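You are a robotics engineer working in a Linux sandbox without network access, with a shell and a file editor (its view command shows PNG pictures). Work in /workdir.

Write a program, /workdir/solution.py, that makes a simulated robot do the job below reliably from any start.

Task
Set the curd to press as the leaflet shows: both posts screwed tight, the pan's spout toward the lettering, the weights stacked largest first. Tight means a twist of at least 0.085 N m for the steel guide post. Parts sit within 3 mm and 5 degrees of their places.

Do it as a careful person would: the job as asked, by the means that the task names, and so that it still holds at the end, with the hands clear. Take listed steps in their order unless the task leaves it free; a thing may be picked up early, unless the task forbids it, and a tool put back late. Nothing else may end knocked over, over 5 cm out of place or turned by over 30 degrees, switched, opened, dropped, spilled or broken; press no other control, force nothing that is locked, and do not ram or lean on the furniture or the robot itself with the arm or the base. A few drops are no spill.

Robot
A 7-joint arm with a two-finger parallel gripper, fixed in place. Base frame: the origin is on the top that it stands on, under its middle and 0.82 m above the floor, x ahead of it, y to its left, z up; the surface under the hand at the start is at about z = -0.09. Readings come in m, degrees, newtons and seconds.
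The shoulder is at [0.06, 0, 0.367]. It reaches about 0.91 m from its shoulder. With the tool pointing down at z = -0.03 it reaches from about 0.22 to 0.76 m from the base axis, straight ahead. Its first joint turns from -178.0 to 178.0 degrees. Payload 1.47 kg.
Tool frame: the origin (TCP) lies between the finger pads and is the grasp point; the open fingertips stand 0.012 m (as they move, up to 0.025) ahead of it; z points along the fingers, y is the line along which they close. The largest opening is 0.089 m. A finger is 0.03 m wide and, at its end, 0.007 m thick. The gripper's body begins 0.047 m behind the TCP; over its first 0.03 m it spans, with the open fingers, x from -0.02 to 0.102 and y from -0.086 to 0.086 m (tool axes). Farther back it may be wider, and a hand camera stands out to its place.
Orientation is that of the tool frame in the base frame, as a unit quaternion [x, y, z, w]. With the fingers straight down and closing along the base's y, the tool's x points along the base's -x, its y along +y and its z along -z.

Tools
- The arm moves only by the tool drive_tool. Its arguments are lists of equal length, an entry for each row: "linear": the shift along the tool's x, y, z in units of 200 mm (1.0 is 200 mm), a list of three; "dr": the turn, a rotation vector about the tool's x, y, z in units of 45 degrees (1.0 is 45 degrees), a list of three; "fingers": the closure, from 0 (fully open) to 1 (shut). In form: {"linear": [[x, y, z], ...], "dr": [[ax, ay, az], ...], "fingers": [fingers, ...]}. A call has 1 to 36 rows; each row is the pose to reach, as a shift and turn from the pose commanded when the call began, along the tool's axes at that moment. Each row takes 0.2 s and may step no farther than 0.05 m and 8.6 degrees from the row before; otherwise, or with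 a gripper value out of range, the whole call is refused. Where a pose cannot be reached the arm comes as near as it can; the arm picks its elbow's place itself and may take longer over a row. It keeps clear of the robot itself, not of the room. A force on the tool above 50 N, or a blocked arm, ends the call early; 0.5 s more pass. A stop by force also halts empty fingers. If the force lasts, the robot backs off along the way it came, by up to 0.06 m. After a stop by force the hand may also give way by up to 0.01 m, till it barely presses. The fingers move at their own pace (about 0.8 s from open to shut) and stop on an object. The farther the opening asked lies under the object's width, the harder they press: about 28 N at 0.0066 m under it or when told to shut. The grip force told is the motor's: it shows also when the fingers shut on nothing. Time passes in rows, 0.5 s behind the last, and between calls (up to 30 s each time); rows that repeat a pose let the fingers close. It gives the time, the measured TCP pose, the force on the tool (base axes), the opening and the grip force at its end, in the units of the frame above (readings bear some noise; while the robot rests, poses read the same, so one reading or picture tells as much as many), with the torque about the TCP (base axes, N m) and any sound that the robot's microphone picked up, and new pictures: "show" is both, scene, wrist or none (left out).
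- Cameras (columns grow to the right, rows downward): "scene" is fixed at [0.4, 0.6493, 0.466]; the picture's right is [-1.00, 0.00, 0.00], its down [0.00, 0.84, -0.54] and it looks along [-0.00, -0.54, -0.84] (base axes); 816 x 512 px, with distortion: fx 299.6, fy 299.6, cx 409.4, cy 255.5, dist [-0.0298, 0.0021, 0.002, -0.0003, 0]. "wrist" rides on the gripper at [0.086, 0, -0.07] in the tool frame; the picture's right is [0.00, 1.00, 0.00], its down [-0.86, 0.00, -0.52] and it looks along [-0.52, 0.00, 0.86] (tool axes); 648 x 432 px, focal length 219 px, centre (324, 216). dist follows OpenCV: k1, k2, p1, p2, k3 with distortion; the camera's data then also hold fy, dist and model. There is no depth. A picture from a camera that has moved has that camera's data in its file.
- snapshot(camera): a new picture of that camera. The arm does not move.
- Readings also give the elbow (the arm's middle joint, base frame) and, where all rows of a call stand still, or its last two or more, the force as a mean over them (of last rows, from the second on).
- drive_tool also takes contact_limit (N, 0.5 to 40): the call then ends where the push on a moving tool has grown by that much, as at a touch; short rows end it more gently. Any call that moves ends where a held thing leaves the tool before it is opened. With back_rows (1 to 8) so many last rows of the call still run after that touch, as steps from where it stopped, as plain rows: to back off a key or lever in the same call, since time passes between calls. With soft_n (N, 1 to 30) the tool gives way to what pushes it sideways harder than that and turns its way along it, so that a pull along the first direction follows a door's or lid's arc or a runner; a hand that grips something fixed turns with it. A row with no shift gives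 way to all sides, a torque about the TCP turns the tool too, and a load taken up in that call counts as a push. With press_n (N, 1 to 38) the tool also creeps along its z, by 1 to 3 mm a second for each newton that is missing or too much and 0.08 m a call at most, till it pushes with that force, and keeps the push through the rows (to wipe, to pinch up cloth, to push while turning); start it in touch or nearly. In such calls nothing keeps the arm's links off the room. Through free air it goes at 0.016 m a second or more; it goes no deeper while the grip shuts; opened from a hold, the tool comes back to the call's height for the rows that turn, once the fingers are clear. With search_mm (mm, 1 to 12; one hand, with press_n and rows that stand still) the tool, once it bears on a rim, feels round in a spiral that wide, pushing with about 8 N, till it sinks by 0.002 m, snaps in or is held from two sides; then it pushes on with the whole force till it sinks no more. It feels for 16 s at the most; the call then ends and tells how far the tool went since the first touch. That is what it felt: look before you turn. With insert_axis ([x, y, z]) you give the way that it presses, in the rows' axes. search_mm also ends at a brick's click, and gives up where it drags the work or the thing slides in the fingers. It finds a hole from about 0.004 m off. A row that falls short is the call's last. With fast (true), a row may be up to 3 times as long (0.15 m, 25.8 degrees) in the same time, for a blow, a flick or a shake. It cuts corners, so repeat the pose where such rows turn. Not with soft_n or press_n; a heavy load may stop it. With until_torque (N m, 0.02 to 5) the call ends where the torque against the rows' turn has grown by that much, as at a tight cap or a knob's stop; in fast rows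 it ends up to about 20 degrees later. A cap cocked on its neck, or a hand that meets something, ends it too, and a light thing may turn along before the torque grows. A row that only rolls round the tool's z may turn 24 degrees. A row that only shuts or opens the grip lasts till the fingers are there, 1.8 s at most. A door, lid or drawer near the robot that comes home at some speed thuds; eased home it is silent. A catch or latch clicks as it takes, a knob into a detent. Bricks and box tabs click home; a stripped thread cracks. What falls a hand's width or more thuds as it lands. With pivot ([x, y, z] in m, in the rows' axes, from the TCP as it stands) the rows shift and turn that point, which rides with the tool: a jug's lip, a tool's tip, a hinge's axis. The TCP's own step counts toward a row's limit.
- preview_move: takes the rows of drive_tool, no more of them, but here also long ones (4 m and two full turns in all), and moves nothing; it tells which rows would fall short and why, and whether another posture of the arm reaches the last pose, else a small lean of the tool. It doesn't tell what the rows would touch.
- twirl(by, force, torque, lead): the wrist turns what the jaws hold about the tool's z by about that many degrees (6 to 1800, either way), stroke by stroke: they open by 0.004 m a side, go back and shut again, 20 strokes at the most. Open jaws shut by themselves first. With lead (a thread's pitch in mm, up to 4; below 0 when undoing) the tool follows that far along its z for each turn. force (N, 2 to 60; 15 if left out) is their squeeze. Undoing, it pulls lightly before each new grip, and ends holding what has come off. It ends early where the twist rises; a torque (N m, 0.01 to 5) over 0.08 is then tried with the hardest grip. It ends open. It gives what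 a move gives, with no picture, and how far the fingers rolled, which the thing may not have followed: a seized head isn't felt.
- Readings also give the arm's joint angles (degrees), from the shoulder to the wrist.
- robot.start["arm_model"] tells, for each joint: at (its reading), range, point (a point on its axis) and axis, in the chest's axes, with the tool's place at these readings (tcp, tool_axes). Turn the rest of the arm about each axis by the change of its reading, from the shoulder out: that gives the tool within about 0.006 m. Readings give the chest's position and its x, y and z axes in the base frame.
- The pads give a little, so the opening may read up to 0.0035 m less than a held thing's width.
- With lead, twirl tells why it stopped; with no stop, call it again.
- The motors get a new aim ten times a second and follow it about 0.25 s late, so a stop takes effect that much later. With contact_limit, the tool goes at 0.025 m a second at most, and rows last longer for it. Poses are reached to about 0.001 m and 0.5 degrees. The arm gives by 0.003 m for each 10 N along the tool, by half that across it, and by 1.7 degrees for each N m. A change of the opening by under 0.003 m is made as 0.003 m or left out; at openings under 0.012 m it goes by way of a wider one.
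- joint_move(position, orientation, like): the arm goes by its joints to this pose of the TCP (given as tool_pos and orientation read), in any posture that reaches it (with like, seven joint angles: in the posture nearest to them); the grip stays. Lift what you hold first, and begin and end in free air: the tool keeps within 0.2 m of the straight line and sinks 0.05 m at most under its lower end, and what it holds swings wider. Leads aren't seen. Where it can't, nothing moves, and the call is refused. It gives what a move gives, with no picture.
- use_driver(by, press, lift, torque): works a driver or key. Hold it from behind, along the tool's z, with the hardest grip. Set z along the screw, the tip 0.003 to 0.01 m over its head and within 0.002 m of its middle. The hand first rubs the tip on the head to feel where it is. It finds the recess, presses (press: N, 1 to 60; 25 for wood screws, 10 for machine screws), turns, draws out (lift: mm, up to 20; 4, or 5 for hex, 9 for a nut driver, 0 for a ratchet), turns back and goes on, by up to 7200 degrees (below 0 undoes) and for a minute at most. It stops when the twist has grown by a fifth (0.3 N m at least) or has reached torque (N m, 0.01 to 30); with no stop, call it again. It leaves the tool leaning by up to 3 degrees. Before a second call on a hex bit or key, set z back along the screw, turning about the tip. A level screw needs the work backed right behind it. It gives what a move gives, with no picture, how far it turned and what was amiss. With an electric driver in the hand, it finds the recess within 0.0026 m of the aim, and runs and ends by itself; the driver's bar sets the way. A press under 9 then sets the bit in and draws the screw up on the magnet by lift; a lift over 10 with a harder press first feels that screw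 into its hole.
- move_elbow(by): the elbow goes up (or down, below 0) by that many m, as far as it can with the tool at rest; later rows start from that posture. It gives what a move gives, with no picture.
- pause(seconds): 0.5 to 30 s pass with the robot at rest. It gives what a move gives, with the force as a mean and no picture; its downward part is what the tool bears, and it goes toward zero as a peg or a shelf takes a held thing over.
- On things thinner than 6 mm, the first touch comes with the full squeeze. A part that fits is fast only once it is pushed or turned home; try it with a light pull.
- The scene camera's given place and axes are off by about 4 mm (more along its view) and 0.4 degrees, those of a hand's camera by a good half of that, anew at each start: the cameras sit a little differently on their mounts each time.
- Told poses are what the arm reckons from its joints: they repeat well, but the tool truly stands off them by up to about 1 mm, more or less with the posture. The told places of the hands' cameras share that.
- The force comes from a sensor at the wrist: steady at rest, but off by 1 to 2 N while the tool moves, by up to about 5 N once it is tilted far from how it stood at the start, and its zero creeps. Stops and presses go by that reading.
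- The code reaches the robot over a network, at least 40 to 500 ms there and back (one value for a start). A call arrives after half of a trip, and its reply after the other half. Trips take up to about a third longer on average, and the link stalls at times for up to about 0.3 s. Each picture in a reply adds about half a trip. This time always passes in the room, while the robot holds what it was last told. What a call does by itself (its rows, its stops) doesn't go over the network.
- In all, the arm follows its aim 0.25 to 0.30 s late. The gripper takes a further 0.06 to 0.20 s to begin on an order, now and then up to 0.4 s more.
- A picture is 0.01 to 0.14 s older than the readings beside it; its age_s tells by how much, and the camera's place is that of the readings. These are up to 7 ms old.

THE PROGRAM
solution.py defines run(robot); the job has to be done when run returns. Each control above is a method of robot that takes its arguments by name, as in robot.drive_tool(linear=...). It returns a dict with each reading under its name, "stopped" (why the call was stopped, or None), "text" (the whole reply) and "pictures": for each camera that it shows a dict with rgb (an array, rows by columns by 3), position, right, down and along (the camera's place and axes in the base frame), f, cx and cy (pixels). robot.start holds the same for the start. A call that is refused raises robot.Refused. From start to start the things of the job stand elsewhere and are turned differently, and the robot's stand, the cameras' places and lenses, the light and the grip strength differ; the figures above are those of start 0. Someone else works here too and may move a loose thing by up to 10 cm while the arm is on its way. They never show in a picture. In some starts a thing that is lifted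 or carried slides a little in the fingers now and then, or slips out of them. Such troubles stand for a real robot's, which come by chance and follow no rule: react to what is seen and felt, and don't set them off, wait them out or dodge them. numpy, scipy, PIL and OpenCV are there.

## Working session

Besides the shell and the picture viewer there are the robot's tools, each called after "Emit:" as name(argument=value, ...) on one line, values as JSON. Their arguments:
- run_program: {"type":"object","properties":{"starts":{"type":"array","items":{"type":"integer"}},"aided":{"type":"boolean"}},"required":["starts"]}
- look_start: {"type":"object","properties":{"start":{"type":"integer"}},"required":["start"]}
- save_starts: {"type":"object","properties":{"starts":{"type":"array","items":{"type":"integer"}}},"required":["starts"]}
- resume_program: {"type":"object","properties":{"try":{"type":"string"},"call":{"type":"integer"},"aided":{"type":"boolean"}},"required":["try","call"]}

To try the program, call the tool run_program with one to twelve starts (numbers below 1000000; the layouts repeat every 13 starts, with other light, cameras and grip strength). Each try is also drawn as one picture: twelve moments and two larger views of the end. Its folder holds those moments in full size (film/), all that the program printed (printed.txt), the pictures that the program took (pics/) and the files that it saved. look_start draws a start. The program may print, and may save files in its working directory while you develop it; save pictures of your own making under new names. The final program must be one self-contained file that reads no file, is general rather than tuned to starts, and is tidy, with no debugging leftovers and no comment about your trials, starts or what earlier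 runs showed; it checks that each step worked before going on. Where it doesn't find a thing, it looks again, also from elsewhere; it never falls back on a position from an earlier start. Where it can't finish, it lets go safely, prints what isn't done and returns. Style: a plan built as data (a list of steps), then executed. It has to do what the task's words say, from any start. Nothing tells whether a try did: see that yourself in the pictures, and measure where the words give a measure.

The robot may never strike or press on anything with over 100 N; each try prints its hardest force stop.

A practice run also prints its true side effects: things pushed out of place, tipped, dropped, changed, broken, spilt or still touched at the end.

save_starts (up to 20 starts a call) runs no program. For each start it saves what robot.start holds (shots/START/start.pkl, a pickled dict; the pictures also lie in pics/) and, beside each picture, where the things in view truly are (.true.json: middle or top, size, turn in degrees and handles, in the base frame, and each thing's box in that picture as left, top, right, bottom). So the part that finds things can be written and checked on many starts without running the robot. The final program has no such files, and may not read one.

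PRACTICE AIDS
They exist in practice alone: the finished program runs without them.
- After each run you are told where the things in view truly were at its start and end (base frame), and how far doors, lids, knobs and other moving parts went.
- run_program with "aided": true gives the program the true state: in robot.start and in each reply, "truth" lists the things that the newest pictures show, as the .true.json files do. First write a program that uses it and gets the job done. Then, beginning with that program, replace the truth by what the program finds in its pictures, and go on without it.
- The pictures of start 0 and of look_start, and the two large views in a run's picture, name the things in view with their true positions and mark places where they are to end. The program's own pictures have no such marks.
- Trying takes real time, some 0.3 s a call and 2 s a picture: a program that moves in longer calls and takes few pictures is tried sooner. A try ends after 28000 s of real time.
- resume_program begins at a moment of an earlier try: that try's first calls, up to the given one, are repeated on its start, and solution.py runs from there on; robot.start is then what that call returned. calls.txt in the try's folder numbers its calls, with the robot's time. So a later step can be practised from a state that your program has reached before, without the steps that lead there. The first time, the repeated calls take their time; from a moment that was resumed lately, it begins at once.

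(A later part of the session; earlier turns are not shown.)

```bash
cd /workdir && cat src/00* src/10_geometry.py src/20_shapes.py
```

```text
import re
from dataclasses import dataclass, field

import cv2
import numpy as np
from scipy import ndimage
from scipy.spatial.transform import Rotation

MM = 0.001
DEG = np.pi / 180
UP = np.array([0.0, 0.0, 1.0])


class Trouble(Exception):
    """A step did not come off as meant."""


# ---------------------------------------------------------------- geometry

def unit(v):
    return v / np.linalg.norm(v, axis=-1, keepdims=True)


def wrap(angle):
    return (angle + np.pi) % (2 * np.pi) - np.pi


def turn(vector):
    return cv2.Rodrigues(np.asarray(vector, float))[0]


def turn_of(matrix):
    return Rotation.from_matrix(matrix).as_rotvec()


def heading(yaw):
    return np.array([np.cos(yaw), np.sin(yaw), 0.0])


@dataclass
class Pose:
    """A frame: its origin p and its axes, the columns of R."""
    p: np.ndarray
    R: np.ndarray = field(default_factory=lambda: np.eye(3))

    def __matmul__(self, other):
        return Pose(self.place(other.p), self.R @ other.R)

    def place(self, local):
        return np.asarray(local) @ self.R.T + self.p

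    def local(self, points):
        return (points - self.p) @ self.R

    def inverse(self):
        return Pose(-self.p @ self.R, self.R.T)

    def shifted(self, by):
        return Pose(self.p + by, self.R)

    def turned(self, vector, about):
        Q = turn(vector)
        return Pose(about + Q @ (self.p - about), Q @ self.R)

    @property
    def yaw(self):
        return np.arctan2(self.R[1, 0], self.R[0, 0])

    @property
    def lean(self):
        return np.arccos(min(1.0, abs(self.R[2, 2])))


def close(a, b, distance, angle):
    """Whether two poses differ by less than so many millimetres and degrees."""
    return np.linalg.norm(a.p - b.p) < distance * MM and np.linalg.norm(turn_of(a.R.T @ b.R)) < angle * DEG


def upright(p, yaw=0.0):
    return Pose(np.array(p, float), turn(yaw * UP))


def pointing_down(yaw, tilt=0.0):
    """Tool axes with the camera toward yaw; a tilt swings the fingers that way."""
    return turn(yaw * UP) @ np.diag([1.0, -1.0, -1.0]) @ turn([0, tilt, 0])


@dataclass
class Solid:
    """A box, or a cylinder along z, about the origin of its pose."""
    pose: Pose
    half: np.ndarray
    round: bool = False

    def at(self, pose):
        return Solid(pose @ self.pose, self.half, self.round)

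    def distance(self, points):
        local = self.pose.local(points)
        out = np.abs(local) - self.half
        if self.round:
            out[..., 0] = np.hypot(local[..., 0], local[..., 1]) - self.half[0]
            out = out[..., ::2]
        return np.linalg.norm(np.maximum(out, 0), axis=-1) + np.minimum(out.max(-1), 0)

    def hides(self, points, eye, slack=0.4 * MM):
        """Which points lie behind the solid as seen from eye."""
        a, half = self.pose.local(points), self.half - slack
        d = self.pose.local(eye) - a + 1e-12
        ends = np.stack([(-half - a) / d, (half - a) / d])
        enter, leave = ends.min(0), ends.max(0)
        if self.round:
            dd, ad = (d[:, :2] ** 2).sum(1), (a[:, :2] * d[:, :2]).sum(1)
            root = np.sqrt(np.maximum(ad ** 2 - dd * ((a[:, :2] ** 2).sum(1) - half[0] ** 2), 0))
            enter[:, 0], leave[:, 0] = (-ad - root) / dd, (-ad + root) / dd
        return np.maximum(enter.max(1), 0) < np.minimum(leave.min(1), 1)

    def skin(self, pitch):
        """Points over the surface, about pitch apart."""
        spans = [np.linspace(-h, h, 2 + int(2 * h / pitch)) for h in self.half]
        if self.round:
            ring = np.linspace(0, 2 * np.pi, 8 + int(6 * self.half[0] / pitch), endpoint=False)
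            grid = np.array([self.half[0] * heading(a) + z * UP for a in ring for z in spans[2]])
        else:
            grid = np.stack(np.meshgrid(*spans), -1).reshape(-1, 3)
            grid = grid[np.isclose(np.abs(grid), self.half).any(1)]
        return self.pose.place(grid)


def block(x, y, z):
    """A box from three spans in millimetres."""
    spans = np.sort(np.array([x, y, z], float)) * MM
    return Solid(Pose(spans.mean(1)), np.ptp(spans, axis=1) / 2)


def rod(radius, z, x=0, y=0):
    """An upright cylinder, in millimetres."""
    return Solid(Pose(np.array([x, y, np.mean(z)]) * MM), np.array([radius, radius, np.ptp(z) / 2]) * MM, True)


# ---------------------------------------------------------------- what the things look like

# Colours as log ratios (red to green, blue to green, green), less those of the table top.
WOOD = (0.0, 0.0, 0.0)
SLATE = (-0.23, 0.36, -0.39)
BLUE = (-0.5, 0.61, -0.23)
CREAM = (-0.15, 0.28, 0.22)
WALNUT = (0.1, 0.08, -0.53)
IRON = (-0.16, 0.31, -0.62)
STEEL = (-0.17, 0.34, 0.15)
MIRROR = (-0.07, 0.15, -0.15)
PINE = (-0.05, 0.05, 0.08)
PAPER = (-0.14, 0.27, -0.04)


@dataclass
class Shape:
    """Solids that block sight and motion, edges (point, direction) and spots (point, colour)."""
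    solids: list
    edges: np.ndarray
    spots: np.ndarray
    symmetry: float = 0.0

    def at(self, pose):
        return Shape([s.at(pose) for s in self.solids],
                     np.c_[pose.place(self.edges[:, :3]), self.edges[:, 3:] @ pose.R.T],
                     np.c_[pose.place(self.spots[:, :3]), self.spots[:, 3:]], self.symmetry)

    def __add__(self, other):
        return Shape(self.solids + other.solids, np.vstack([self.edges, other.edges]),
                     np.vstack([self.spots, other.spots]), self.symmetry)

    def squeezed(self, share):
        """Narrowed along y, as a soft thing is by the fingers."""
        edges = self.edges * (1, share, 1, 1, share, 1)
        return Shape(self.solids, np.c_[edges[:, :3], unit(edges[:, 3:])], self.spots, self.symmetry)

    def from_above(self, colour):
        """Only what shows from high over it, in one colour."""
        eye = self.middle + UP
        edges, spots = (rows[~np.any([s.hides(rows[:, :3], eye) for s in self.solids], axis=0)]
                        for rows in (self.contour(eye), self.solids[0].skin(10 * MM)))
        spots = spots[np.argsort(np.hypot(*(spots - self.middle)[:, :2].T) - 8 * spots[:, 2])[:12]]
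        return Shape(self.solids, edges, np.c_[spots, np.tile(colour, (len(spots), 1))], 2 * np.pi)

    @property
    def radius(self):
        return np.hypot(*self.edges[:, :2].T).max()

    @property
    def middle(self):
        return (self.edges[:, :3].min(0) + self.edges[:, :3].max(0)) / 2

    def contour(self, eye):
        """The edges, and the outlines of the round solids as seen from eye."""
        rows = [self.edges]
        for s in self.solids:
            x, y, _ = s.pose.local(eye)
            if s.round and s.half[2] > 2 * MM and np.hypot(x, y) > 1.3 * s.half[0]:
                for side in (-1, 1):
                    rim = s.half[0] * heading(np.arctan2(y, x) + side * np.arccos(s.half[0] / np.hypot(x, y)))
                    rows.append(line(*s.pose.place([rim - s.half[2] * UP, rim + s.half[2] * UP])))
        return np.vstack(rows)


def line(a, b, pitch=3 * MM):
    count = max(1, round(np.linalg.norm(b - a) / pitch))
    share = (np.arange(count)[:, None] + 0.5) / count
    return np.c_[a + share * (b - a), np.tile(unit(b - a), (count, 1))]


def path(corners, z):
    """Edges along level corners, in millimetres."""
    corners = np.c_[corners, np.full(len(corners), z)] * MM
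    return np.vstack([line(a, b) for a, b in zip(corners, corners[1:])])


def frame(x, y, z):
    return path([(x, y), (-x, y), (-x, -y), (x, -y), (x, y)], z)


def ring(radius, z, x=0, y=0):
    angles = np.linspace(0, 2 * np.pi, max(16, round(2 * radius)), endpoint=False)
    return np.array([np.r_[(radius * heading(a) + (x, y, z)) * MM, heading(a + np.pi / 2)] for a in angles])


def patch(colour, xs, ys, z):
    return np.array([(x * MM, y * MM, z * MM, *colour) for x in xs for y in ys])


def band(colour, radius, z):
    return np.array([(*(radius * heading(a) + z * UP) * MM, *colour) for a in np.arange(0, 360, 30) * DEG])


def shape(solids, edges, spots, symmetry=0):
    """Symmetry is the turn, in degrees, after which a thing looks the same; 0 for a round one."""
    return Shape(solids, np.vstack(edges), np.vstack(spots), symmetry * DEG)


def weight_shape(radius, height):
    return shape([rod(radius, (0, height))], [ring(radius - 0.3, height), ring(7.5, height), ring(radius - 0.3, 0)],
                 [band(IRON, radius - 6, height)])


def pan_shape():
    def rim(a):
        return path([(8, -a), (a, -a), (a, a), (-a, a), (-a, -a), (-8, -a)], 22)
    walls = [block((-48, 48), (side * 45.3, side * 48), (0, 22)) for side in (-1, 1)]
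    walls += [block((side * 45.3, side * 48), (-48, 48), (0, 22)) for side in (-1, 1)]
    return shape(walls + [block((-48, 48), (-48, 48), (0, 4)), block((-8, 8), (-74, -48), (4, 12.5)), rod(25, (4, 10))],
                 [rim(47.8), rim(45.2), frame(47.2, 47.2, 0), frame(45.2, 45.2, 4), ring(24.8, 10),
                  path([(7.7, -48), (7.7, -73), (-7.7, -73), (-7.7, -48)], 12.5)],
                 [band(BLUE, 18, 10), patch(BLUE, (-2, 2), (-68, -63, -58), 12.6)], 360)


def leaflet_shape():
    face = Solid(Pose(np.array([0, -21.5, 132]) * MM, turn([-29 * DEG, 0, 0])), np.array([210, 1.5, 152]) * MM)
    corners = face.pose.place(np.array([(1, -1, 1), (-1, -1, 1), (-1, -1, -1), (1, -1, -1), (1, -1, 1)]) * face.half)
    props = [block((-200, 200), (y, 96), (0, 1.6 * (y + 96))) for y in (-60, -20, 20)]
    spots = [patch(PAPER, (-202, 202), [0.554 * z - 99], z) for z in range(10, 260, 30)]
    spots += [patch(WOOD, (-222, 222), [0.554 * z - 99], z) for z in range(0, 70, 10)]
    spots += [patch(PAPER, (-120, -40, 40, 120), [0.554 * z - 99], z) for z in (10, 130, 250)]
    return shape([face] + props, [line(a, b, 6 * MM) for a, b in zip(corners, corners[1:])],
                 spots + [patch(WOOD, range(-200, 201, 50), [-110], 0)], 360)


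STUDS = (-85, 85)
RACK_HOLES = (-30, 30)
BASE = shape([block((-110, 110), (-65, 65), (0, 24.4))] + [rod(3.9, (27, 38), x) for x in STUDS],
             [frame(109.8, 64.9, 24.4), frame(109.8, 64.9, 0), frame(49, 49, 24.4)]
             + [ring(11, 27, x) for x in STUDS] + [ring(3, 39, x) for x in STUDS],
             [patch(SLATE, (-100, -62, 62, 100), (-54, -27, 27, 54), 24.4)], 180)
POST = shape([rod(8, (0, 157))], [ring(5.6, 160), ring(8, 0)], [band(STEEL, 2.5, 160)])
RACK = shape([block((-55, 55), (-32, 32), (0, 36))], [frame(55, 32, 35.7), frame(55, 32, 0)],
             [patch(PINE, (-45, -15, 15, 45), (-22, 22), 36)], 180)
PAN = pan_shape()
CURD = shape([rod(25.6, (8, 36)), rod(22.5, (0, 40))], [ring(23.6, 40), ring(24.8, 0)], [band(CREAM, 16, 40)])
HOOP = shape([rod(30.5, (0, 70))], [ring(30.5, 70), ring(28, 70), ring(30.5, 0)], [band(CREAM, 29.2, 70)])
FOLLOWER = shape([rod(26.2, (0, 11.6)), rod(13, (11.6, 56))],
                 [ring(26.2, 11.6), ring(26.2, 0), ring(12.5, 56), ring(13, 11.6)], [band(WOOD, 8, 56)])
BAR = shape([block((-106, 106), (-22, 22), (0, 15.2)), rod(6, (15.2, 98))],
            [frame(106, 22, 15.2), frame(106, 22, 0), ring(3.6, 100)] + [ring(8.8, 15.2, x) for x in STUDS],
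            [patch(WALNUT, (-101, -65, -35, 35, 65, 101), (-14, 14), 15.2)], 180)
LARGE, MEDIUM, SMALL = weight_shape(29, 28), weight_shape(25, 23), weight_shape(21, 22)
COASTER = shape([rod(44, (0, 6))], [ring(44, 6)], [band(CREAM, 32, 6)])
LEAFLET = leaflet_shape()cat: 'src/00*': No such file or directory
```

```bash
cd /workdir && cat src/30_arm.py src/40_vision.py
```

```text
# ---------------------------------------------------------------- the robot's body

OPEN = 0.0889
CAMERA, SIGHT = np.array([0.086, 0.0, -0.07]), np.array([-0.516, 0.0, 0.857])
STAND = [block((-140, 140), (-220, 220), (0, 100)), rod(65, (100, 400), x=60)]


def fingertip(width):
    """How far the fingertips stand ahead of the TCP at this opening."""
    return np.sqrt(0.055 ** 2 - (width / 2 - 0.009) ** 2) - 0.030


def finger_solids(width):
    gap, tip = width / 2 / MM, fingertip(width) / MM
    return [solid for side in (-1, 1) for solid in (
        block((-15, 15), (side * gap, side * (gap + 8)), (tip - 22, tip)),
        block((-16, 16), (side * gap, side * (gap + 16)), (tip - 42, tip - 22)),
        block((-17, 17), (side * (gap + 4), side * (gap + 34)), (tip - 58, tip - 42)),
        block((-19, 19), (side * 20, side * max(gap + 42, 66)), (-95, tip - 58)))]


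HAND_BODY = [block((-21, 21), (-50, 50), (-70, -47)), block((-30, 30), (-50, 50), (-100, -70)),
             block((-38, 38), (-50, 50), (-170, -100)), block((72, 110), (-16, 16), (-100, -58)),
             block((35, 75), (-8, 8), (-135, -90)), block((-62, -30), (-20, 20), (-130, -88))]


class Arm:
    """Kinematics of the arm, with the elbow kept on top."""

    def __init__(self, start):
        model = start["arm_model"]
        chest = Pose(np.array(start["chest position"]), np.array(start["chest axes"]).T)
        self.zero, self.range = np.radians(model["at"]), np.radians(model["range"])
        self.points = chest.place(model["point"])
        self.axes = unit(np.array(model["axis"])) @ chest.R.T
        tool_axes = Rotation.from_matrix(np.array(model["tool_axes"]).T).as_matrix()
        self.tool = chest @ Pose(np.array(model["tcp"]), tool_axes)
        self.shoulder = self.points[0]

    def polar(self, p):
        """Bearing and distance of a place, seen from above the shoulder."""
        x, y = (p - self.shoulder)[:2]
        return np.arctan2(y, x), np.hypot(x, y)

    def at_polar(self, bearing, distance, z):
        return np.r_[self.shoulder[:2], z] + distance * heading(bearing)

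    def forward(self, q):
        R, t = np.eye(3), np.zeros(3)
        points, axes = np.empty((7, 3)), np.empty((7, 3))
        for i in range(7):
            points[i], axes[i] = R @ self.points[i] + t, R @ self.axes[i]
            R = R @ turn(self.axes[i] * (q[i] - self.zero[i]))
            t = points[i] - R @ self.points[i]
        return Pose(t, R) @ self.tool, points, axes

    def posture(self, pose):
        """Joint angles for a tool pose, with arm and forearm rolled least; None where it is out of easy reach."""
        bearing, distance = self.polar(pose.p)
        q = np.array([bearing, 2.2 * distance - 0.4, 0, 3.5 - 3.2 * distance, 0, 0.6, 0])
        q[6] = wrap(self.forward(q)[0].yaw - pose.yaw)
        rolls, ease = np.array([0, 0, 1, 0, 1, 0, 0]), np.array([10, 10, 1, 10, 1, 10, 10])
        for _ in range(30):
            tool, points, axes = self.forward(q)
            error = np.r_[pose.p - tool.p, 0.3 * cv2.Rodrigues(pose.R @ tool.R.T)[0].ravel()]
            J = np.vstack([np.cross(axes, tool.p - points).T, 0.3 * axes.T])
            back = -0.7 * rolls * q
            step = back + ease * (J.T @ np.linalg.solve((J * ease) @ J.T + 1e-5 * np.eye(6), error - J @ back))
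            if np.linalg.norm(error) < 0.3 * MM and np.abs(step).max() < DEG:
                q[6] = wrap(q[6])
                inside = np.all(np.abs(q - self.range.mean(1)) < np.ptp(self.range, axis=1) / 2 - 4 * DEG)
                return q if inside and q[3] > 33 * DEG and np.abs(rolls * q).max() < 75 * DEG else None
            q += step * min(1, 0.4 / np.abs(step).max())
            q[3] = max(q[3], 28 * DEG)
        return None

    def links(self, q):
        """Centres and radii of balls that cover the upper arm, the forearm and the wrist."""
        tool, points, axes = self.forward(q)
        chain = [points[1], points[2], points[3], points[4] - 0.26 * axes[4], points[4],
                 points[6] - 0.09 * axes[6], points[6]]
        share = np.linspace(0, 1, 6)[:, None]
        balls = np.vstack([a + share * (b - a) for a, b in zip(chain, chain[1:])])
        return balls, np.repeat([0.06, 0.06, 0.055, 0.055, 0.052, 0.045], len(share))


# ---------------------------------------------------------------- seeing

def camera_axes(picture):
    return Rotation.from_matrix(np.array([picture["right"], picture["down"], picture["along"]]).T).as_matrix()


def tint(rgb):
    logs = np.log(rgb + 4)
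    return np.stack([logs[..., 0] - logs[..., 1], logs[..., 2] - logs[..., 1], logs[..., 1]], -1)


def likeness(tints, colour):
    """From 1 for the same colour to 0 for quite another."""
    return 1 / (1 + ((tints - np.float32(colour)) ** 2) @ np.float32([0.11 ** -2, 0.14 ** -2, 0.55 ** -2]))


class Grid:
    """The cells of a level square; columns run along x, rows along y."""

    def __init__(self, centre, half, cell):
        self.cell, self.size = cell, 2 * int(half / cell) + 1
        self.corner = centre[:2] - cell * (self.size // 2)

    def place(self, row, column, z):
        return np.r_[self.corner + self.cell * np.array([column, row]), z]

    def pixels(self, points):
        return (points[..., :2] - self.corner) / self.cell


def sample(image, pixels, how=cv2.INTER_LINEAR):
    if not len(pixels):
        return np.zeros(pixels.shape[:-1] + image.shape[2:], image.dtype)
    grid = pixels.reshape(len(pixels), -1, 2).astype(np.float32)
    return cv2.remap(image, grid, None, how).reshape(pixels.shape[:-1] + image.shape[2:])


class View:
    """A picture from the hand's camera, with the hand itself masked out."""

    def __init__(self, picture, tool, width, mount, load=()):
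        self.image = cv2.GaussianBlur(picture["rgb"].astype(np.float32), (0, 0), 0.6)
        self.told = Pose(tool.p, camera_axes(picture))
        self.focal, self.centre = picture["f"], np.array([picture["cx"], picture["cy"]]) - 0.5
        self.tool, self.mount = tool, mount
        self.free = np.ones(self.image.shape[:2], np.uint8)
        for solid in finger_solids(width) + HAND_BODY[:1] + list(load):
            self.paint(self.free, solid.at(tool), 1.5 * MM, 0)
        self.free[:3] = self.free[-3:] = self.free[:, :3] = self.free[:, -3:] = 0

    @property
    def camera(self):
        return self.told @ self.mount

    def project(self, points):
        local = self.camera.local(points)
        return self.focal * local[..., :2] / np.maximum(local[..., 2:], 0.005) + self.centre

    def paint(self, mask, solid, margin, value):
        outline = self.project(Solid(solid.pose, solid.half + margin, solid.round).skin(0.03))
        cv2.fillConvexPoly(mask, cv2.convexHull(outline.astype(np.int32)), value)

    def shows(self, points, solids=()):
        seen = sample(self.free, self.project(points), cv2.INTER_NEAREST) > 0
        for solid in solids:
            seen &= ~solid.hides(points, self.camera.p)
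        return seen

    def flatten(self, image, grid, z):
        """The image laid on the grid at height z, and how well each cell is seen."""
        camera = self.camera
        plane = np.c_[np.eye(3, 2) * grid.cell, grid.place(0, 0, z) - camera.p]
        warp = np.array([[self.focal, 0, self.centre[0]], [0, self.focal, self.centre[1]], [0, 0, 1]]) @ camera.R.T @ plane
        flat, free = (cv2.warpPerspective(layer, warp, (grid.size, grid.size), flags=how | cv2.WARP_INVERSE_MAP)
                      for layer, how in ((image, cv2.INTER_LINEAR), (self.free, cv2.INTER_NEAREST)))
        x, y = np.float32(plane[:2, 2:] + grid.cell * np.arange(grid.size))
        ahead = np.float32(camera.R[:, 2])
        free = cv2.erode(free, None) * (ahead[0] * x + ahead[1] * y[:, None] + ahead[2] * np.float32(plane[2, 2]) > 0)
        return flat, free * np.float32(0.1) / (x ** 2 + y[:, None] ** 2 + np.float32(plane[2, 2] ** 2))

    def edges_of(self, form, others=()):
        """The edges of a placed shape that this picture should show."""
        edges = form.contour(self.camera.p)
        return edges[self.shows(edges[:, :3], form.solids + list(others))]

    def crossings(self, edges):
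        pixels = self.project(edges[:, :3])
        along = unit(self.project(edges[:, :3] + 0.1 * MM * edges[:, 3:]) - pixels + 1e-9)
        return pixels, along, along[:, ::-1] * (1, -1)

    def match(self, edges, reach):
        """For model edges: the pixel offset to the picture's edge, its strength and its gradient in space."""
        pixels, along, across = self.crossings(edges)
        steps = np.arange(-reach - 1, reach + 1.01, 0.5)
        spots = pixels[:, None] + steps[:, None] * across[:, None]
        profile = sum(sample(self.image, spots + k * along[:, None]) for k in (-1, 0, 1)) / 3
        slope = np.linalg.norm(profile[:, 2:] - profile[:, :-2], axis=-1)
        before, peak, after = slope[:, :-2], slope[:, 1:-1], slope[:, 2:]
        merit = np.sqrt(peak) * ((peak >= before) & (peak > after)) / (1 + (steps[2:-2] / reach) ** 2)
        best = np.arange(len(edges)), merit.argmax(1)
        bend = np.minimum(before[best] - 2 * peak[best] + after[best], -1e-6)
        offset = steps[2:-2][best[1]] + 0.25 * np.clip((before[best] - after[best]) / bend, -1, 1)
        strength = np.where(merit[best] > 0, peak[best] ** 2 / (peak[best] ** 2 + 5.0 ** 2), 0)
        local = self.camera.local(edges[:, :3])
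        gradient = np.c_[across, -(across * local[:, :2]).sum(1) / local[:, 2]] * self.focal / local[:, 2:]
        return offset, strength, gradient @ self.camera.R.T

    def support(self, edges):
        """For model edges: near 1 where the picture has such an edge, near 0 on average elsewhere."""
        pixels, along, across = self.crossings(edges)
        over, beside = (((sample(self.image, pixels + 0.7 * way) - sample(self.image, pixels - 0.7 * way)) ** 2).sum(-1)
                        for way in (across, along))
        return (over - beside) / (over + beside + 8.0 ** 2)


def fit(views, form, pose, spread, reaches, others=(), mount=None):
    """Move a shape onto the pictures' edges.

    Spread tells how far it may be off, along and about its own axes. A mount that is given is corrected too.
    """
    stiffness = np.r_[np.asarray(spread), [4 * MM] * 3, [0.4 * DEG] * 3] ** -2.0
    size, moved = 12 if mount else 6, np.zeros(12)
    for reach in reaches:
        normal, pull = np.diag(stiffness), -stiffness * moved
        placed = form.at(pose)
        for view in views:
            edges, camera = view.edges_of(placed, others), view.camera
            if len(edges):
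                offset, strength, gradient = view.match(edges, reach)
                weight = 0.2 * strength / (1 + (offset / (0.25 * reach + 0.15)) ** 2) ** 2
                J = np.hstack([gradient @ pose.R, np.cross(edges[:, :3] - pose.p, gradient) @ pose.R,
                               -gradient @ camera.R, -np.cross(edges[:, :3] - camera.p, gradient) @ camera.R])
                normal += J.T @ (J * weight[:, None])
                pull += J.T @ (weight * offset)
        step = np.linalg.solve(normal[:size, :size], pull[:size])
        moved[:size] += step
        pose = pose @ Pose(step[:3], turn(step[3:6]))
        if mount:
            mount.p, mount.R = mount.place(step[6:9]), mount.R @ turn(step[9:])
    return pose


def explore(views, form, pose, spread, judge, rounds, others=()):
    """Fit a shape from many starts about pose, closing in on the best. Returns the judge's mark and that pose."""
    draw, found = np.random.default_rng(0), []
    for k, count in enumerate(rounds):
        centres = [entry[1] for entry in found[:3]] or [pose]
        for n in range(count):
            offset = spread * draw.uniform(-2, 2, 6) * (draw.random(6) < 0.55) * 0.45 ** k
            start = centres[n % len(centres)] @ Pose(offset[:3], turn(offset[3:]))
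            fitted = fit(views, form, start, 0.4 * spread, (8, 5, 3, 2), others)
            found.append((judge(fitted), fitted))
        found.sort(key=mark, reverse=True)
    return found[0]


def mark(entry):
    return entry[0]


def agreement(views, form, table, others=()):
    """How well a placed shape explains the pictures: by its edges, and by its colour."""
    support, weights = [[0.0] * 10], [[1.0] * 10]
    colours, kinds = np.unique(form.spots[:, 3:], axis=0, return_inverse=True)
    alike, counts = np.zeros(len(colours)), np.ones(len(colours))
    for view in views:
        edges = view.edges_of(form, others)
        support.append(view.support(edges))
        weights.append(0.1 / ((edges[:, :3] - view.camera.p) ** 2).sum(1))
        seen = view.shows(form.spots[:, :3], form.solids + list(others))
        tints = tint(sample(view.image, view.project(form.spots[seen, :3]))) - table
        np.add.at(alike, kinds.ravel()[seen], likeness(tints, form.spots[seen, 3:]))
        np.add.at(counts, kinds.ravel()[seen], 1)
    edges = np.average(np.concatenate(support), weights=np.concatenate(weights))
    return edges, np.prod(alike / counts) ** (1 / len(colours))


class Scan:
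    """Edge directions and colours of level slices through the scene, averaged over some views."""

    def __init__(self, views, grid, level, table):
        self.views, self.grid, self.level, self.table = views, grid, level, table
        self.images = [cv2.GaussianBlur(v.image, (0, 0), 0.4 * grid.cell * v.focal / (v.camera.p[2] - level))
                       for v in views]
        self.slices = {}

    def slice(self, height, colour=None):
        """The likeness to a colour or, without one, the doubled edge angle as two layers."""
        key = round(height / (2 * MM)), colour
        if key not in self.slices:
            total, weight = 0, np.float32(0.15)
            for view, image in zip(self.views, self.images):
                flat, seen = view.flatten(image, self.grid, self.level + height)
                if colour:
                    layers = likeness(tint(flat) - self.table, colour)[None]
                else:
                    gx, gy = (cv2.Sobel(flat, -1, *way, scale=0.25) for way in ((1, 0), (0, 1)))
                    layers = np.stack([gy * gy - gx * gx, -2 * gx * gy]) @ np.ones(3, np.float32)
                    layers /= np.hypot(*layers) + 12 ** 2
                total, weight = total + layers * seen, weight + seen
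            self.slices[key] = total / weight
        return self.slices[key]

    def candidates(self, form, count):
        """The likeliest poses of a shape that stands on the table."""
        grid, size = self.grid, self.grid.size
        edges = form.edges[np.abs(form.edges[:, 5]) < 0.45]
        edges = edges[::1 + len(edges) // 100]
        pad = int(max(form.radius, np.abs(form.spots[:, :2]).max() * 1.5) / grid.cell) + 2
        padded = {}

        def layers(row, colour=None):
            whole = self.slice(row[2], colour)
            if id(whole) not in padded:
                padded[id(whole)] = np.pad(whole, ((0, 0), (pad, pad), (pad, pad)))
            i, j = pad + np.round(row[1::-1] / grid.cell).astype(int)
            return padded[id(whole)][:, i:i + size, j:j + size]

        best, best_yaw = np.zeros((2, size, size), np.float32)
        for yaw in np.linspace(0, form.symmetry, 1 + int(form.symmetry * form.radius / (2 * grid.cell)), endpoint=False):
            turned = Shape([], edges, form.spots).at(upright(np.zeros(3), yaw))
            lines = np.zeros_like(best)
            for row in turned.edges:
                double = 2 * np.arctan2(row[4], row[3])
                for layer, share in zip(layers(row), (np.cos(double), np.sin(double))):
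                    cv2.scaleAdd(layer, share / len(edges), lines, lines)
            score = lines * sum(layers(row, tuple(row[3:]))[0] for row in turned.spots) ** 2
            best_yaw[score > best] = yaw
            best = np.maximum(best, score)
        peaks = np.argwhere((best == ndimage.maximum_filter(best, 9)) & (best > 0))
        peaks = peaks[np.argsort(-best[tuple(peaks.T)])[:count]]
        return [upright(grid.place(i, j, self.level), best_yaw[i, j]) for i, j in peaks]


def find_table(views, centre, top):
    """The height below top at which the views' wood grain agrees best, and the wood's colour."""
    grid = Grid(centre, 0.55, 4 * MM)
    grains, woods = [], []
    for view in views:
        tints = tint(view.image)
        wood = (likeness(tints, (0.165, -0.33, 5.2)) > 0.35) & (view.free > 0)
        grain = cv2.GaussianBlur(tints[..., 2], (0, 0), 1.2) - cv2.GaussianBlur(tints[..., 2], (0, 0), 4)
        grains.append(np.tanh(grain / 0.01) * ndimage.binary_erosion(wood, iterations=3))
        woods.append(tints[wood])

    def accord(z):
        flats = np.array([np.prod([flat, seen > 0], axis=0) for flat, seen in
                          (view.flatten(grain, grid, z) for view, grain in zip(views, grains))])
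        return (flats.sum(0) ** 2).sum() / ((flats ** 2).sum() + 1)

    rough = max(np.arange(top - 0.45, top, 6 * MM), key=accord)
    return max(rough + np.arange(-6, 7) * MM, key=accord), np.median(np.vstack(woods), axis=0)


class Relief:
    """Whatever else stands about: the low space through which no view sees the table or a known thing."""

    def __init__(self, views, grid, level, table, known):
        self.grid, self.level, self.step = grid, level, 0.01
        masks = []
        for view in views:
            bare = (likeness(tint(view.image) - table, WOOD) > 0.45).astype(np.uint8)
            for solid in known:
                view.paint(bare, solid, 5 * MM, 1)
            masks.append(cv2.morphologyEx(bare, cv2.MORPH_CLOSE, np.ones((5, 5))))
        filled = np.zeros((18, grid.size, grid.size), bool)
        for k in range(13):
            flats = [view.flatten(mask, grid, level + k * self.step) for view, mask in zip(views, masks)]
            through = sum(flat * seen for flat, seen in flats)
            filled[k] = through == 0
            if k == 0:
                self.ground = grid.cell * ndimage.distance_transform_edt(through > 0.7 * sum(seen for _, seen in flats))
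            filled[k] &= filled[k - 1] if k else ndimage.binary_opening(filled[0])
        inside, outside = (ndimage.distance_transform_edt(part, (self.step, grid.cell, grid.cell))
                           for part in (filled, ~filled))
        self.distances = outside - inside

    def distance(self, points):
        points = np.atleast_2d(points)
        layers = (points[:, 2] - self.level) / self.step
        near = ndimage.map_coordinates(self.distances, [layers, *self.grid.pixels(points).T[::-1]], order=1, mode="nearest")
        return near + self.step * np.maximum(layers - len(self.distances), 0)

    def room(self, points):
        """How far the table is sure to reach round these points."""
        return sample(self.ground.astype(np.float32), self.grid.pixels(points))


def lettering(view, base, side):
    """How much the middle of a long side of the base is marked, compared with its ends; None if it is not in view."""
    x, z = np.meshgrid(np.arange(-90, 90.0), np.arange(6, 14.0))
    points = base.place(np.stack([x, np.full_like(x, 65 * side), z], -1) * MM)
    seen = view.shows(points.reshape(-1, 3), [s.at(base) for s in BASE.solids]).reshape(x.shape).all(0)
    middle, ends = seen & (np.abs(x[0]) < 36), seen & (np.abs(x[0]) > 46)
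    if middle.sum() < 50 or ends.sum() < 40:
        return None
    shade = tint(sample(view.image, view.project(points)))[..., 2].mean(0)
    ripple = np.abs(shade - ndimage.gaussian_filter1d(shade, 4))
    return shade[middle].mean() - np.median(shade[ends]) + 4 * (np.median(ripple[middle]) - np.median(ripple[ends]))
```

```bash
cd /workdir && cat src/50_bench.py src/60_hand.py
```

```text
# ---------------------------------------------------------------- the things and where they are

def spread(level, up, lean, yaw):
    """How far a thing may be off, in millimetres and degrees."""
    return np.r_[np.array([level, level, up]) * MM, np.array([lean, lean, yaw]) * DEG]


ON_TABLE, ANYHOW = spread(10, 0.7, 0.1, 5), spread(10, 5, 6, 6)
# In the fingers: along the pads, across them and up, then about these three.
HELD = np.array([1.5 * MM, 0.6 * MM, 0.7 * MM, 0.4 * DEG, 1.2 * DEG, 1.5 * DEG])
SLID = np.array([2.5 * MM, 0.6 * MM, 11 * MM, 0.6 * DEG, 11 * DEG, 4 * DEG])
SEEN = 0.42


@dataclass
class Grip:
    """How a part is taken, in millimetres in its own frame.

    The fingers close on it at height, or at balance if it has fallen over. Their tips pass that point by depth, but
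    stay above lowest. A soft part is held at a set opening.
    """
    width: float
    height: float
    depth: float
    lowest: float = 3.0
    balance: float = None
    opening: float = 0.0
    places: tuple = tuple((0, 0, yaw, 0.0) for yaw in range(0, 360, 15))

    @property
    def approach(self):
        return min(OPEN, (self.width + 21) * MM)

    def grasps(self, tilt, pose, level):
        """Tool poses in the frame of a part at pose, at this tilt to it and clear of the table, with their costs."""
        height = self.balance if self.balance and pose.lean > 45 * DEG else self.height
        depth = min(self.depth, (height - self.lowest - 15 * abs(np.sin(tilt))) / np.cos(tilt)) * MM
        for x, y, yaw, cost in self.places if depth > 0 else ():
            grasp = Pose(np.array([x, y, height]) * MM, pointing_down(yaw * DEG, tilt))
            sideways, across, down = -(pose @ grasp).R[2]
            if down > 0.55 and abs(across) < 0.25:
                room = (pose.place(grasp.p)[2] - level - 2.2 * MM - 15 * MM * abs(sideways)) / down
                back = fingertip(self.width * MM) - min(depth, room)
                yield grasp @ Pose(-back * UP), cost + 15 * abs(across) + max(abs(tilt), np.arccos(min(down, 1))) / (5 * DEG)


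def pan_walls():
    """Places on the pan's walls, clear of its corners and its spout."""
    return tuple((*(turn(wall * DEG * UP) @ (along, 46.6, 0))[:2], wall + flip, abs(along) / 10)
                 for wall in (0, 90, 180, 270) for flip in (0, 180)
                 for along in ((-27, 27) if wall == 180 else (-26, -13, 0, 13, 26)))


@dataclass(eq=False)
class Thing:
    """Its pose is None till it is found. Its seat is its pose on the base, once it is set.

    Toppled is the angle by which it lies when it has fallen over; lost is where it left the fingers.
    """
    name: str
    shape: Shape
    grip: Grip = None
    cell: float = 2 * MM
    toppled: float = None
    leeway: np.ndarray = field(default_factory=ON_TABLE.copy)
    pose: Pose = None
    seat: Pose = None
    lost: np.ndarray = None

    @property
    def form(self):
        return self.shape.at(self.pose)

    @property
    def flank(self):
        return MIRROR if self.shape is POST else self.shape.spots[0, 3:]

    def rests(self):
        """The ways it may come to rest, as poses over a level surface's origin."""
        rests = [Pose(np.zeros(3))]
        if self.toppled:
            lying = self.shape.at(Pose(np.zeros(3), turn([self.toppled * DEG, 0, 0])))
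            rests.append(Pose(-np.r_[lying.middle[:2], lying.edges[:, 2].min()], turn([self.toppled * DEG, 0, 0])))
        return rests

    def like(self, other):
        """Of the poses in which it would look the same, the one nearest to other."""
        yaw, symmetry = (self.pose.inverse() @ other).yaw, self.shape.symmetry
        return self.pose @ upright(np.zeros(3), round(yaw / symmetry) * symmetry if symmetry else yaw)


def make_things():
    across_bar = tuple((0, 0, yaw, abs(np.cos(yaw * DEG))) for yaw in range(0, 360, 15))
    things = [Thing("base", BASE, cell=3 * MM), Thing("rack", RACK, cell=3 * MM), Thing("curd stand", COASTER),
              Thing("pan", PAN, Grip(2.7, 15, 7, lowest=6.5, places=pan_walls()), cell=3 * MM),
              Thing("curd", CURD, Grip(51, 26, 14, lowest=9, opening=45), toppled=90, leeway=spread(10, 2, 4, 1)),
              Thing("hoop", HOOP, Grip(61, 57, 13), toppled=90),
              Thing("follower", FOLLOWER, Grip(26, 43, 13, lowest=14), toppled=106.5),
              Thing("bar", BAR, Grip(12, 80, 15, lowest=18, balance=50, places=across_bar), cell=3 * MM, toppled=101),
              Thing("large weight", LARGE, Grip(58, 24, 4.5), toppled=90),
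              Thing("medium weight", MEDIUM, Grip(50, 15, 8), toppled=90),
              Thing("small weight", SMALL, Grip(42, 14, 8), toppled=90)]
    things += [Thing(name, POST, Grip(16, 134, 17, balance=90), toppled=90, leeway=spread(3, 0.2, 0.5, 1))
               for name in ("first post", "second post")]
    things += [Thing(name, LEAFLET, cell=5 * MM, leeway=spread(10, 2, 1, 5)) for name in ("leaflet", "other leaflet")]
    return {thing.name: thing for thing in things}


class Bench:
    """What is known of the table and the things on it."""

    def __init__(self, start):
        picture = start["pictures"]["wrist"]
        self.mount = Pose((np.array(picture["position"]) - start["tool_pos"]) @ camera_axes(picture))
        self.level, self.table, self.relief = start["tool_pos"][2] - 0.24, None, None
        self.things = make_things()
        self.base = self.things["base"]

    def solids(self, *but):
        there = [t for t in self.things.values() if t.pose and t.lost is None and t not in but]
        return [solid.at(t.pose) for t in there for solid in t.shape.solids]

    def obstacles(self, *but):
        """The clutter first, which is only roughly known, then the table and the things."""
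        table = Solid(Pose((self.level - 1) * UP), np.array([3.0, 3.0, 1.0]))
        return [self.relief or table, table] + self.solids(*but)

    def merit(self, thing, pose, views):
        """From 0 to 1: how well the views bear out that the thing is at pose."""
        form = thing.shape.at(pose)
        if pose.lean > 45 * DEG:
            form.spots = form.from_above(thing.flank).spots
        edges, colour = agreement(views, form, self.table, self.solids(thing))
        return edges * np.sqrt(colour)

    def refine(self, thing, pose, views, leeway):
        """The best supported pose near the given one, after its merit."""
        frame = Pose(pose.place(thing.shape.middle))
        inside = frame.inverse() @ pose
        form, others = thing.shape.at(inside), self.solids(thing)

        def judge(fitted):
            return self.merit(thing, fitted @ inside, views)

        frame = fit(views, form, frame, leeway, (8, 6, 4, 3, 2, 2), others)
        best = judge(frame), frame
        if 0.22 < best[0] < 0.55:
            near = np.minimum(leeway, 1.5 * thing.cell / np.repeat([1, form.radius], 3))
            tries = (24, 12, 6) if leeway is ANYHOW else (8,)
            best = max(best, explore(views, form, frame, leeway if leeway is ANYHOW else near, judge, tries, others), key=mark)
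        return best[0], best[1] @ inside

    def taken(self, thing, pose):
        """Whether a pose on the table clashes with another thing."""
        form = thing.shape.at(pose)
        points = np.vstack([s.skin(0.03) for s in form.solids] + [s.pose.p for s in form.solids])
        return form.edges[:, 2].min() < self.level + 15 * MM and any(
            other.distance(points).min() < -5 * MM or any(s.distance(other.pose.p) < -5 * MM for s in form.solids)
            for other in self.solids(thing))

    def search(self, things, views, centre, half, least=SEEN):
        """Look for things that stand on the table about centre, the best supported first. Returns those not found."""
        scans, fits, found = {}, {}, []
        for thing in things:
            if thing.cell not in scans:
                scans[thing.cell] = Scan(views, Grid(centre, half, thing.cell), self.level, self.table)
            if id(thing.shape) not in fits:
                starts = scans[thing.cell].candidates(thing.shape, 25 if thing.shape is LEAFLET else 4)
                fits[id(thing.shape)] = [self.refine(thing, pose, views, thing.leeway)
                                         for pose in starts + [thing.pose] if pose]
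            found += [(merit, thing, pose) for merit, pose in fits[id(thing.shape)]]
        missing = list(things)
        for merit, thing, pose in sorted(found, key=mark, reverse=True):
            if thing in missing and merit > least and not self.taken(thing, pose):
                thing.pose = pose
                missing.remove(thing)
        return missing

    def seek(self, thing, views, centre, half):
        """Look for a part that may have fallen over, or onto something. Tells whether it was found."""
        starts = [thing.pose]
        for middle, extent, height in ((centre, half, 0), (self.base.pose.p, 0.11, 24.4 * MM)):
            scan = Scan(views, Grid(middle, extent, max(thing.cell, extent / 200)), self.level + height, self.table)
            for rest in thing.rests():
                form = thing.shape.at(rest).from_above(thing.flank) if rest.lean else thing.shape
                starts += [pose @ rest for pose in scan.candidates(form, 2 if height else 5)]
        found = [self.refine(thing, pose, views, ON_TABLE) + (ON_TABLE,) for pose in starts]
        found.sort(key=mark, reverse=True)
        if found[0][0] < 0.6:
            loose = [self.refine(thing, pose, views, ANYHOW) for _, pose, _ in found[:4]]
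            found += [(merit - 0.08, pose, ANYHOW) for merit, pose in loose]
        merit, pose, leeway = max((entry for entry in found if not self.taken(thing, entry[1])), key=mark, default=(0,) * 3)
        if merit > SEEN - 0.06:
            thing.pose, thing.leeway, thing.lost = pose, leeway, None
        return merit > SEEN - 0.06

    def in_fingers(self, thing, hold, view, width):
        """How well the view shows a held part, and its pose in the tool's frame."""
        across = view.tool.R[:, 1]
        along = unit(np.cross(across, UP))
        pads = Pose(view.tool.place((fingertip(width) - 0.01) * UP), np.c_[along, across, np.cross(along, across)])
        inside = pads.inverse() @ view.tool @ hold
        form = thing.shape.at(inside).squeezed((thing.grip.opening or thing.grip.width) / thing.grip.width)

        def judge(fitted):
            moved = pads.inverse() @ fitted
            doubt = 0.02 * np.abs(np.r_[moved.p, turn_of(moved.R)] / SLID).sum()
            return agreement([view], form.at(fitted), self.table)[0] - doubt

        fitted = fit([view], form, pads, HELD, (6, 4, 3, 2, 2))
        best = judge(fitted), fitted
        if best[0] < 0.7:
            slid = explore([view], form, pads @ Pose(-0.011 * UP), SLID, judge, (90, 30, 12))
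            best = slid if slid[0] > best[0] + 0.08 else best
        return best[0], view.tool.inverse() @ best[1] @ inside

    def press(self):
        """The base with all that is set on it, as one shape."""
        return sum((t.shape.at(t.seat) for t in self.things.values() if t.seat), BASE)

    def follow_press(self, views, starts, hidden_by=()):
        """The base's pose as the views have it near one of the starts, or None. The parts on it follow."""
        shape = self.press()
        poses = [fit(views, shape, start, spread(3, 0.7, 0.1, 1), (8, 6, 4, 3, 2, 2), hidden_by) for start in starts]
        edges, pose = max(((agreement(views, shape.at(p), self.table, hidden_by)[0], p) for p in poses), key=mark)
        if edges < 0.5:
            return None
        self.base.pose = upright(np.r_[pose.p[:2], self.level], pose.yaw)
        for thing in self.things.values():
            if thing.seat:
                thing.pose = self.base.pose @ thing.seat
        return pose


# ---------------------------------------------------------------- moving

def plumb(a, b):
    """Whether one pose lies straight over the other, turned alike."""
    return np.hypot(*(a.p - b.p)[:2]) < 3 * MM and np.linalg.norm(turn_of(a.R.T @ b.R)) < 2 * DEG


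class Hand:
    """Moves the tool clear of what the bench is known to hold, and takes pictures."""

    def __init__(self, robot, bench):
        self.robot, self.bench, self.arm = robot, bench, Arm(robot.start)
        self.reading = robot.start
        self.aim = self.pose
        self.asked = OPEN
        self.held, self.hold = None, None

    @property
    def pose(self):
        return Pose(np.array(self.reading["tool_pos"]), Rotation.from_quat(self.reading["orientation"]).as_matrix())

    @property
    def width(self):
        return self.reading["width"]

    def call(self, control, aim=None, **arguments):
        """Run a control of the robot. Tells whether the tool stands at aim afterwards."""
        try:
            self.reading = getattr(self.robot, control)(**arguments)
        except self.robot.Refused as refusal:
            raise Trouble(f"{control} was refused: {refusal}") from None
        miss = (aim or self.pose).inverse() @ self.pose
        arrived = not self.reading["stopped"] and np.linalg.norm(miss.p) < 4 * MM \
            and np.linalg.norm(turn_of(miss.R)) < 2 * DEG
        self.aim = aim if aim and arrived else self.pose
        return arrived

    def rows(self, poses, **options):
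        steps = [self.aim.inverse() @ pose for pose in poses]
        return self.call("drive_tool", poses[-1], linear=[(s.p / 0.2).tolist() for s in steps],
                         dr=[(turn_of(s.R) / (45 * DEG)).tolist() for s in steps],
                         fingers=[float(np.clip(1 - self.asked / OPEN, 0, 1))] * len(steps), show="none", **options)

    def slide(self, goal, step=15 * MM, **options):
        """A straight move. Tells whether it got there."""
        shift, twist = goal.p - self.aim.p, turn_of(goal.R @ self.aim.R.T)
        count = int(min(35, max(np.linalg.norm(shift) / step, np.linalg.norm(twist) / (4 * DEG))) + 1)
        shares = (np.arange(count) + 1) / count
        return self.rows([Pose(self.aim.p + k * shift, turn(k * twist) @ self.aim.R) for k in shares], **options)

    def rise(self, by, **options):
        return self.slide(self.aim.shifted(by * UP), **options)

    def jaws(self, width):
        self.asked = float(np.clip(width, 0, OPEN))
        self.rows([self.aim] * 3)

    def look(self):
        picture = self.robot.snapshot(camera="wrist")["pictures"]["wrist"]
        return View(picture, self.pose, self.width, self.bench.mount)

    def skin(self, width, load=()):
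        """Points over the hand and its load, in the tool's frame."""
        return np.vstack([s.skin(8 * MM) for s in finger_solids(width) + HAND_BODY + list(load)])

    def gaps(self, q, skin, obstacles):
        """The distance of hand and arm from each obstacle, and from the robot's stand."""
        points = self.arm.forward(q)[0].place(skin)
        balls, radii = self.arm.links(q)
        middle = (points.min(0) + points.max(0)) / 2
        extent = np.linalg.norm(points - middle, axis=1).max()
        gaps = []
        for solid, first in [(s, 0) for s in obstacles] + [(s, -12) for s in STAND]:
            gap = (solid.distance(balls[first:]) - radii[first:]).min()
            near = solid.distance(middle) < extent + 0.03
            gaps.append(min(gap, solid.distance(points).min()) if near else gap)
        return np.array(gaps)

    def cost(self, pose, skin, obstacles, least=1 * MM):
        """How cramped a tool pose is; infinite where it is out of reach or too near a known thing."""
        q = self.arm.posture(pose)
        if q is None:
            return np.inf
        gaps = self.gaps(q, skin, obstacles)
        if gaps[1:].min() < least:
            return np.inf
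        crowding = np.clip(1 - gaps / 0.025, 0, 2) ** 2
        return 4 * crowding[2:].sum() + crowding[0] + (q[6] / np.pi) ** 2 + q[2] ** 2 + q[4] ** 2

    def raised(self, pose, level):
        """A pose within reach over the given one, at this level; the pose itself if there is none."""
        bearing, distance = self.arm.polar(pose.p)
        for out, R in ((distance, pose.R), (np.clip(distance, 0.27, 0.66), pose.R),
                       (np.clip(distance, 0.27, 0.66), pointing_down(pose.yaw))):
            via = Pose(self.arm.at_polar(bearing, out, level), R)
            if level > pose.p[2] + 2 * MM and self.arm.posture(via) is not None:
                return via
        return pose

    def route(self, goal, margin):
        """Poses to pass on the lowest way to goal that keeps the margin, or None."""
        start, end = (self.pose, np.radians(self.reading["joint angles"])), (goal, self.arm.posture(goal))
        if end[1] is None:
            return None
        skin = self.skin(self.width, self.held.shape.at(self.hold).solids if self.held else ())
        obstacles, marks = self.bench.obstacles(self.held), np.array([np.zeros(3), CAMERA])
        ends = [(pose.place(marks), self.gaps(q, skin, obstacles) - 3 * MM) for pose, q in (start, end)]

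        def free(q):
            """Right over an end, the hand may come as near to things as it does there."""
            here = self.arm.forward(q)[0].place(marks)
            needed = [gaps + 0.3 * np.hypot(*(here - there).T[:2]).max() for there, gaps in ends]
            return np.all(self.gaps(q, skin, obstacles) > np.minimum(np.minimum(*needed), margin))

        def clear(first, second):
            (a, qa), (b, qb) = first, second
            if plumb(a, b):
                way = [self.arm.posture(Pose(p, b.R)) for p in np.linspace(a.p, b.p, 2 + int(abs(a.p[2] - b.p[2]) / 0.03))]
                return all(q is not None and free(q) for q in way[1:])
            way = np.linspace(qa, qb, 2 + int(np.abs((qb - qa) * (1, 1, 1, 1, 0.5, 0.5, 0.4)).max() / (2 * DEG)))
            tcp = np.array([self.arm.forward(q)[0].p for q in way])
            return tcp[:, 2].min() > min(a.p[2], b.p[2]) - 0.04 and all(map(free, way[1:])) \
                and np.linalg.norm(tcp - np.linspace(a.p, b.p, len(tcp)), axis=1).max() < 0.17

        if clear(start, end):
            return [goal]
        for level in np.arange(min(self.pose.p[2], goal.p[2]) + 0.025, self.bench.level + 0.52, 0.025):
            up, over = [[(top, self.arm.posture(top))] if top is not pose else []
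                        for pose in (start[0], goal) for top in [self.raised(pose, level)]]
            halfway = self.raised(self.arm.forward((([start] + up)[-1][1] + (over + [end])[0][1]) / 2)[0], level)
            for between in ([], [(halfway, self.arm.posture(halfway))]):
                stops = [start] + up + between + over + [end]
                if all(q is not None for _, q in stops) and all(map(clear, stops, stops[1:])):
                    return [pose for pose, _ in stops[1:]]
        return None

    def swing(self, goal):
        """Go to goal by the joints, with the elbow on top."""
        return self.call("joint_move", goal, position=goal.p.tolist(),
                         orientation=Rotation.from_matrix(goal.R).as_quat().tolist(),
                         like=np.degrees(self.arm.posture(goal)).tolist())

    def travel(self, goal):
        stops = self.route(goal, 0.025) or self.route(goal, 0.008)
        if not stops:
            raise Trouble("there is no clear way")
        for stop in stops:
            guard = {"contact_limit": 8} if stop.p[2] < self.aim.p[2] else {}
            if not (self.slide(stop, **guard) if plumb(self.aim, stop) else self.swing(stop)):
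                raise Trouble(f"the move ended early: {self.reading['stopped']}")
```

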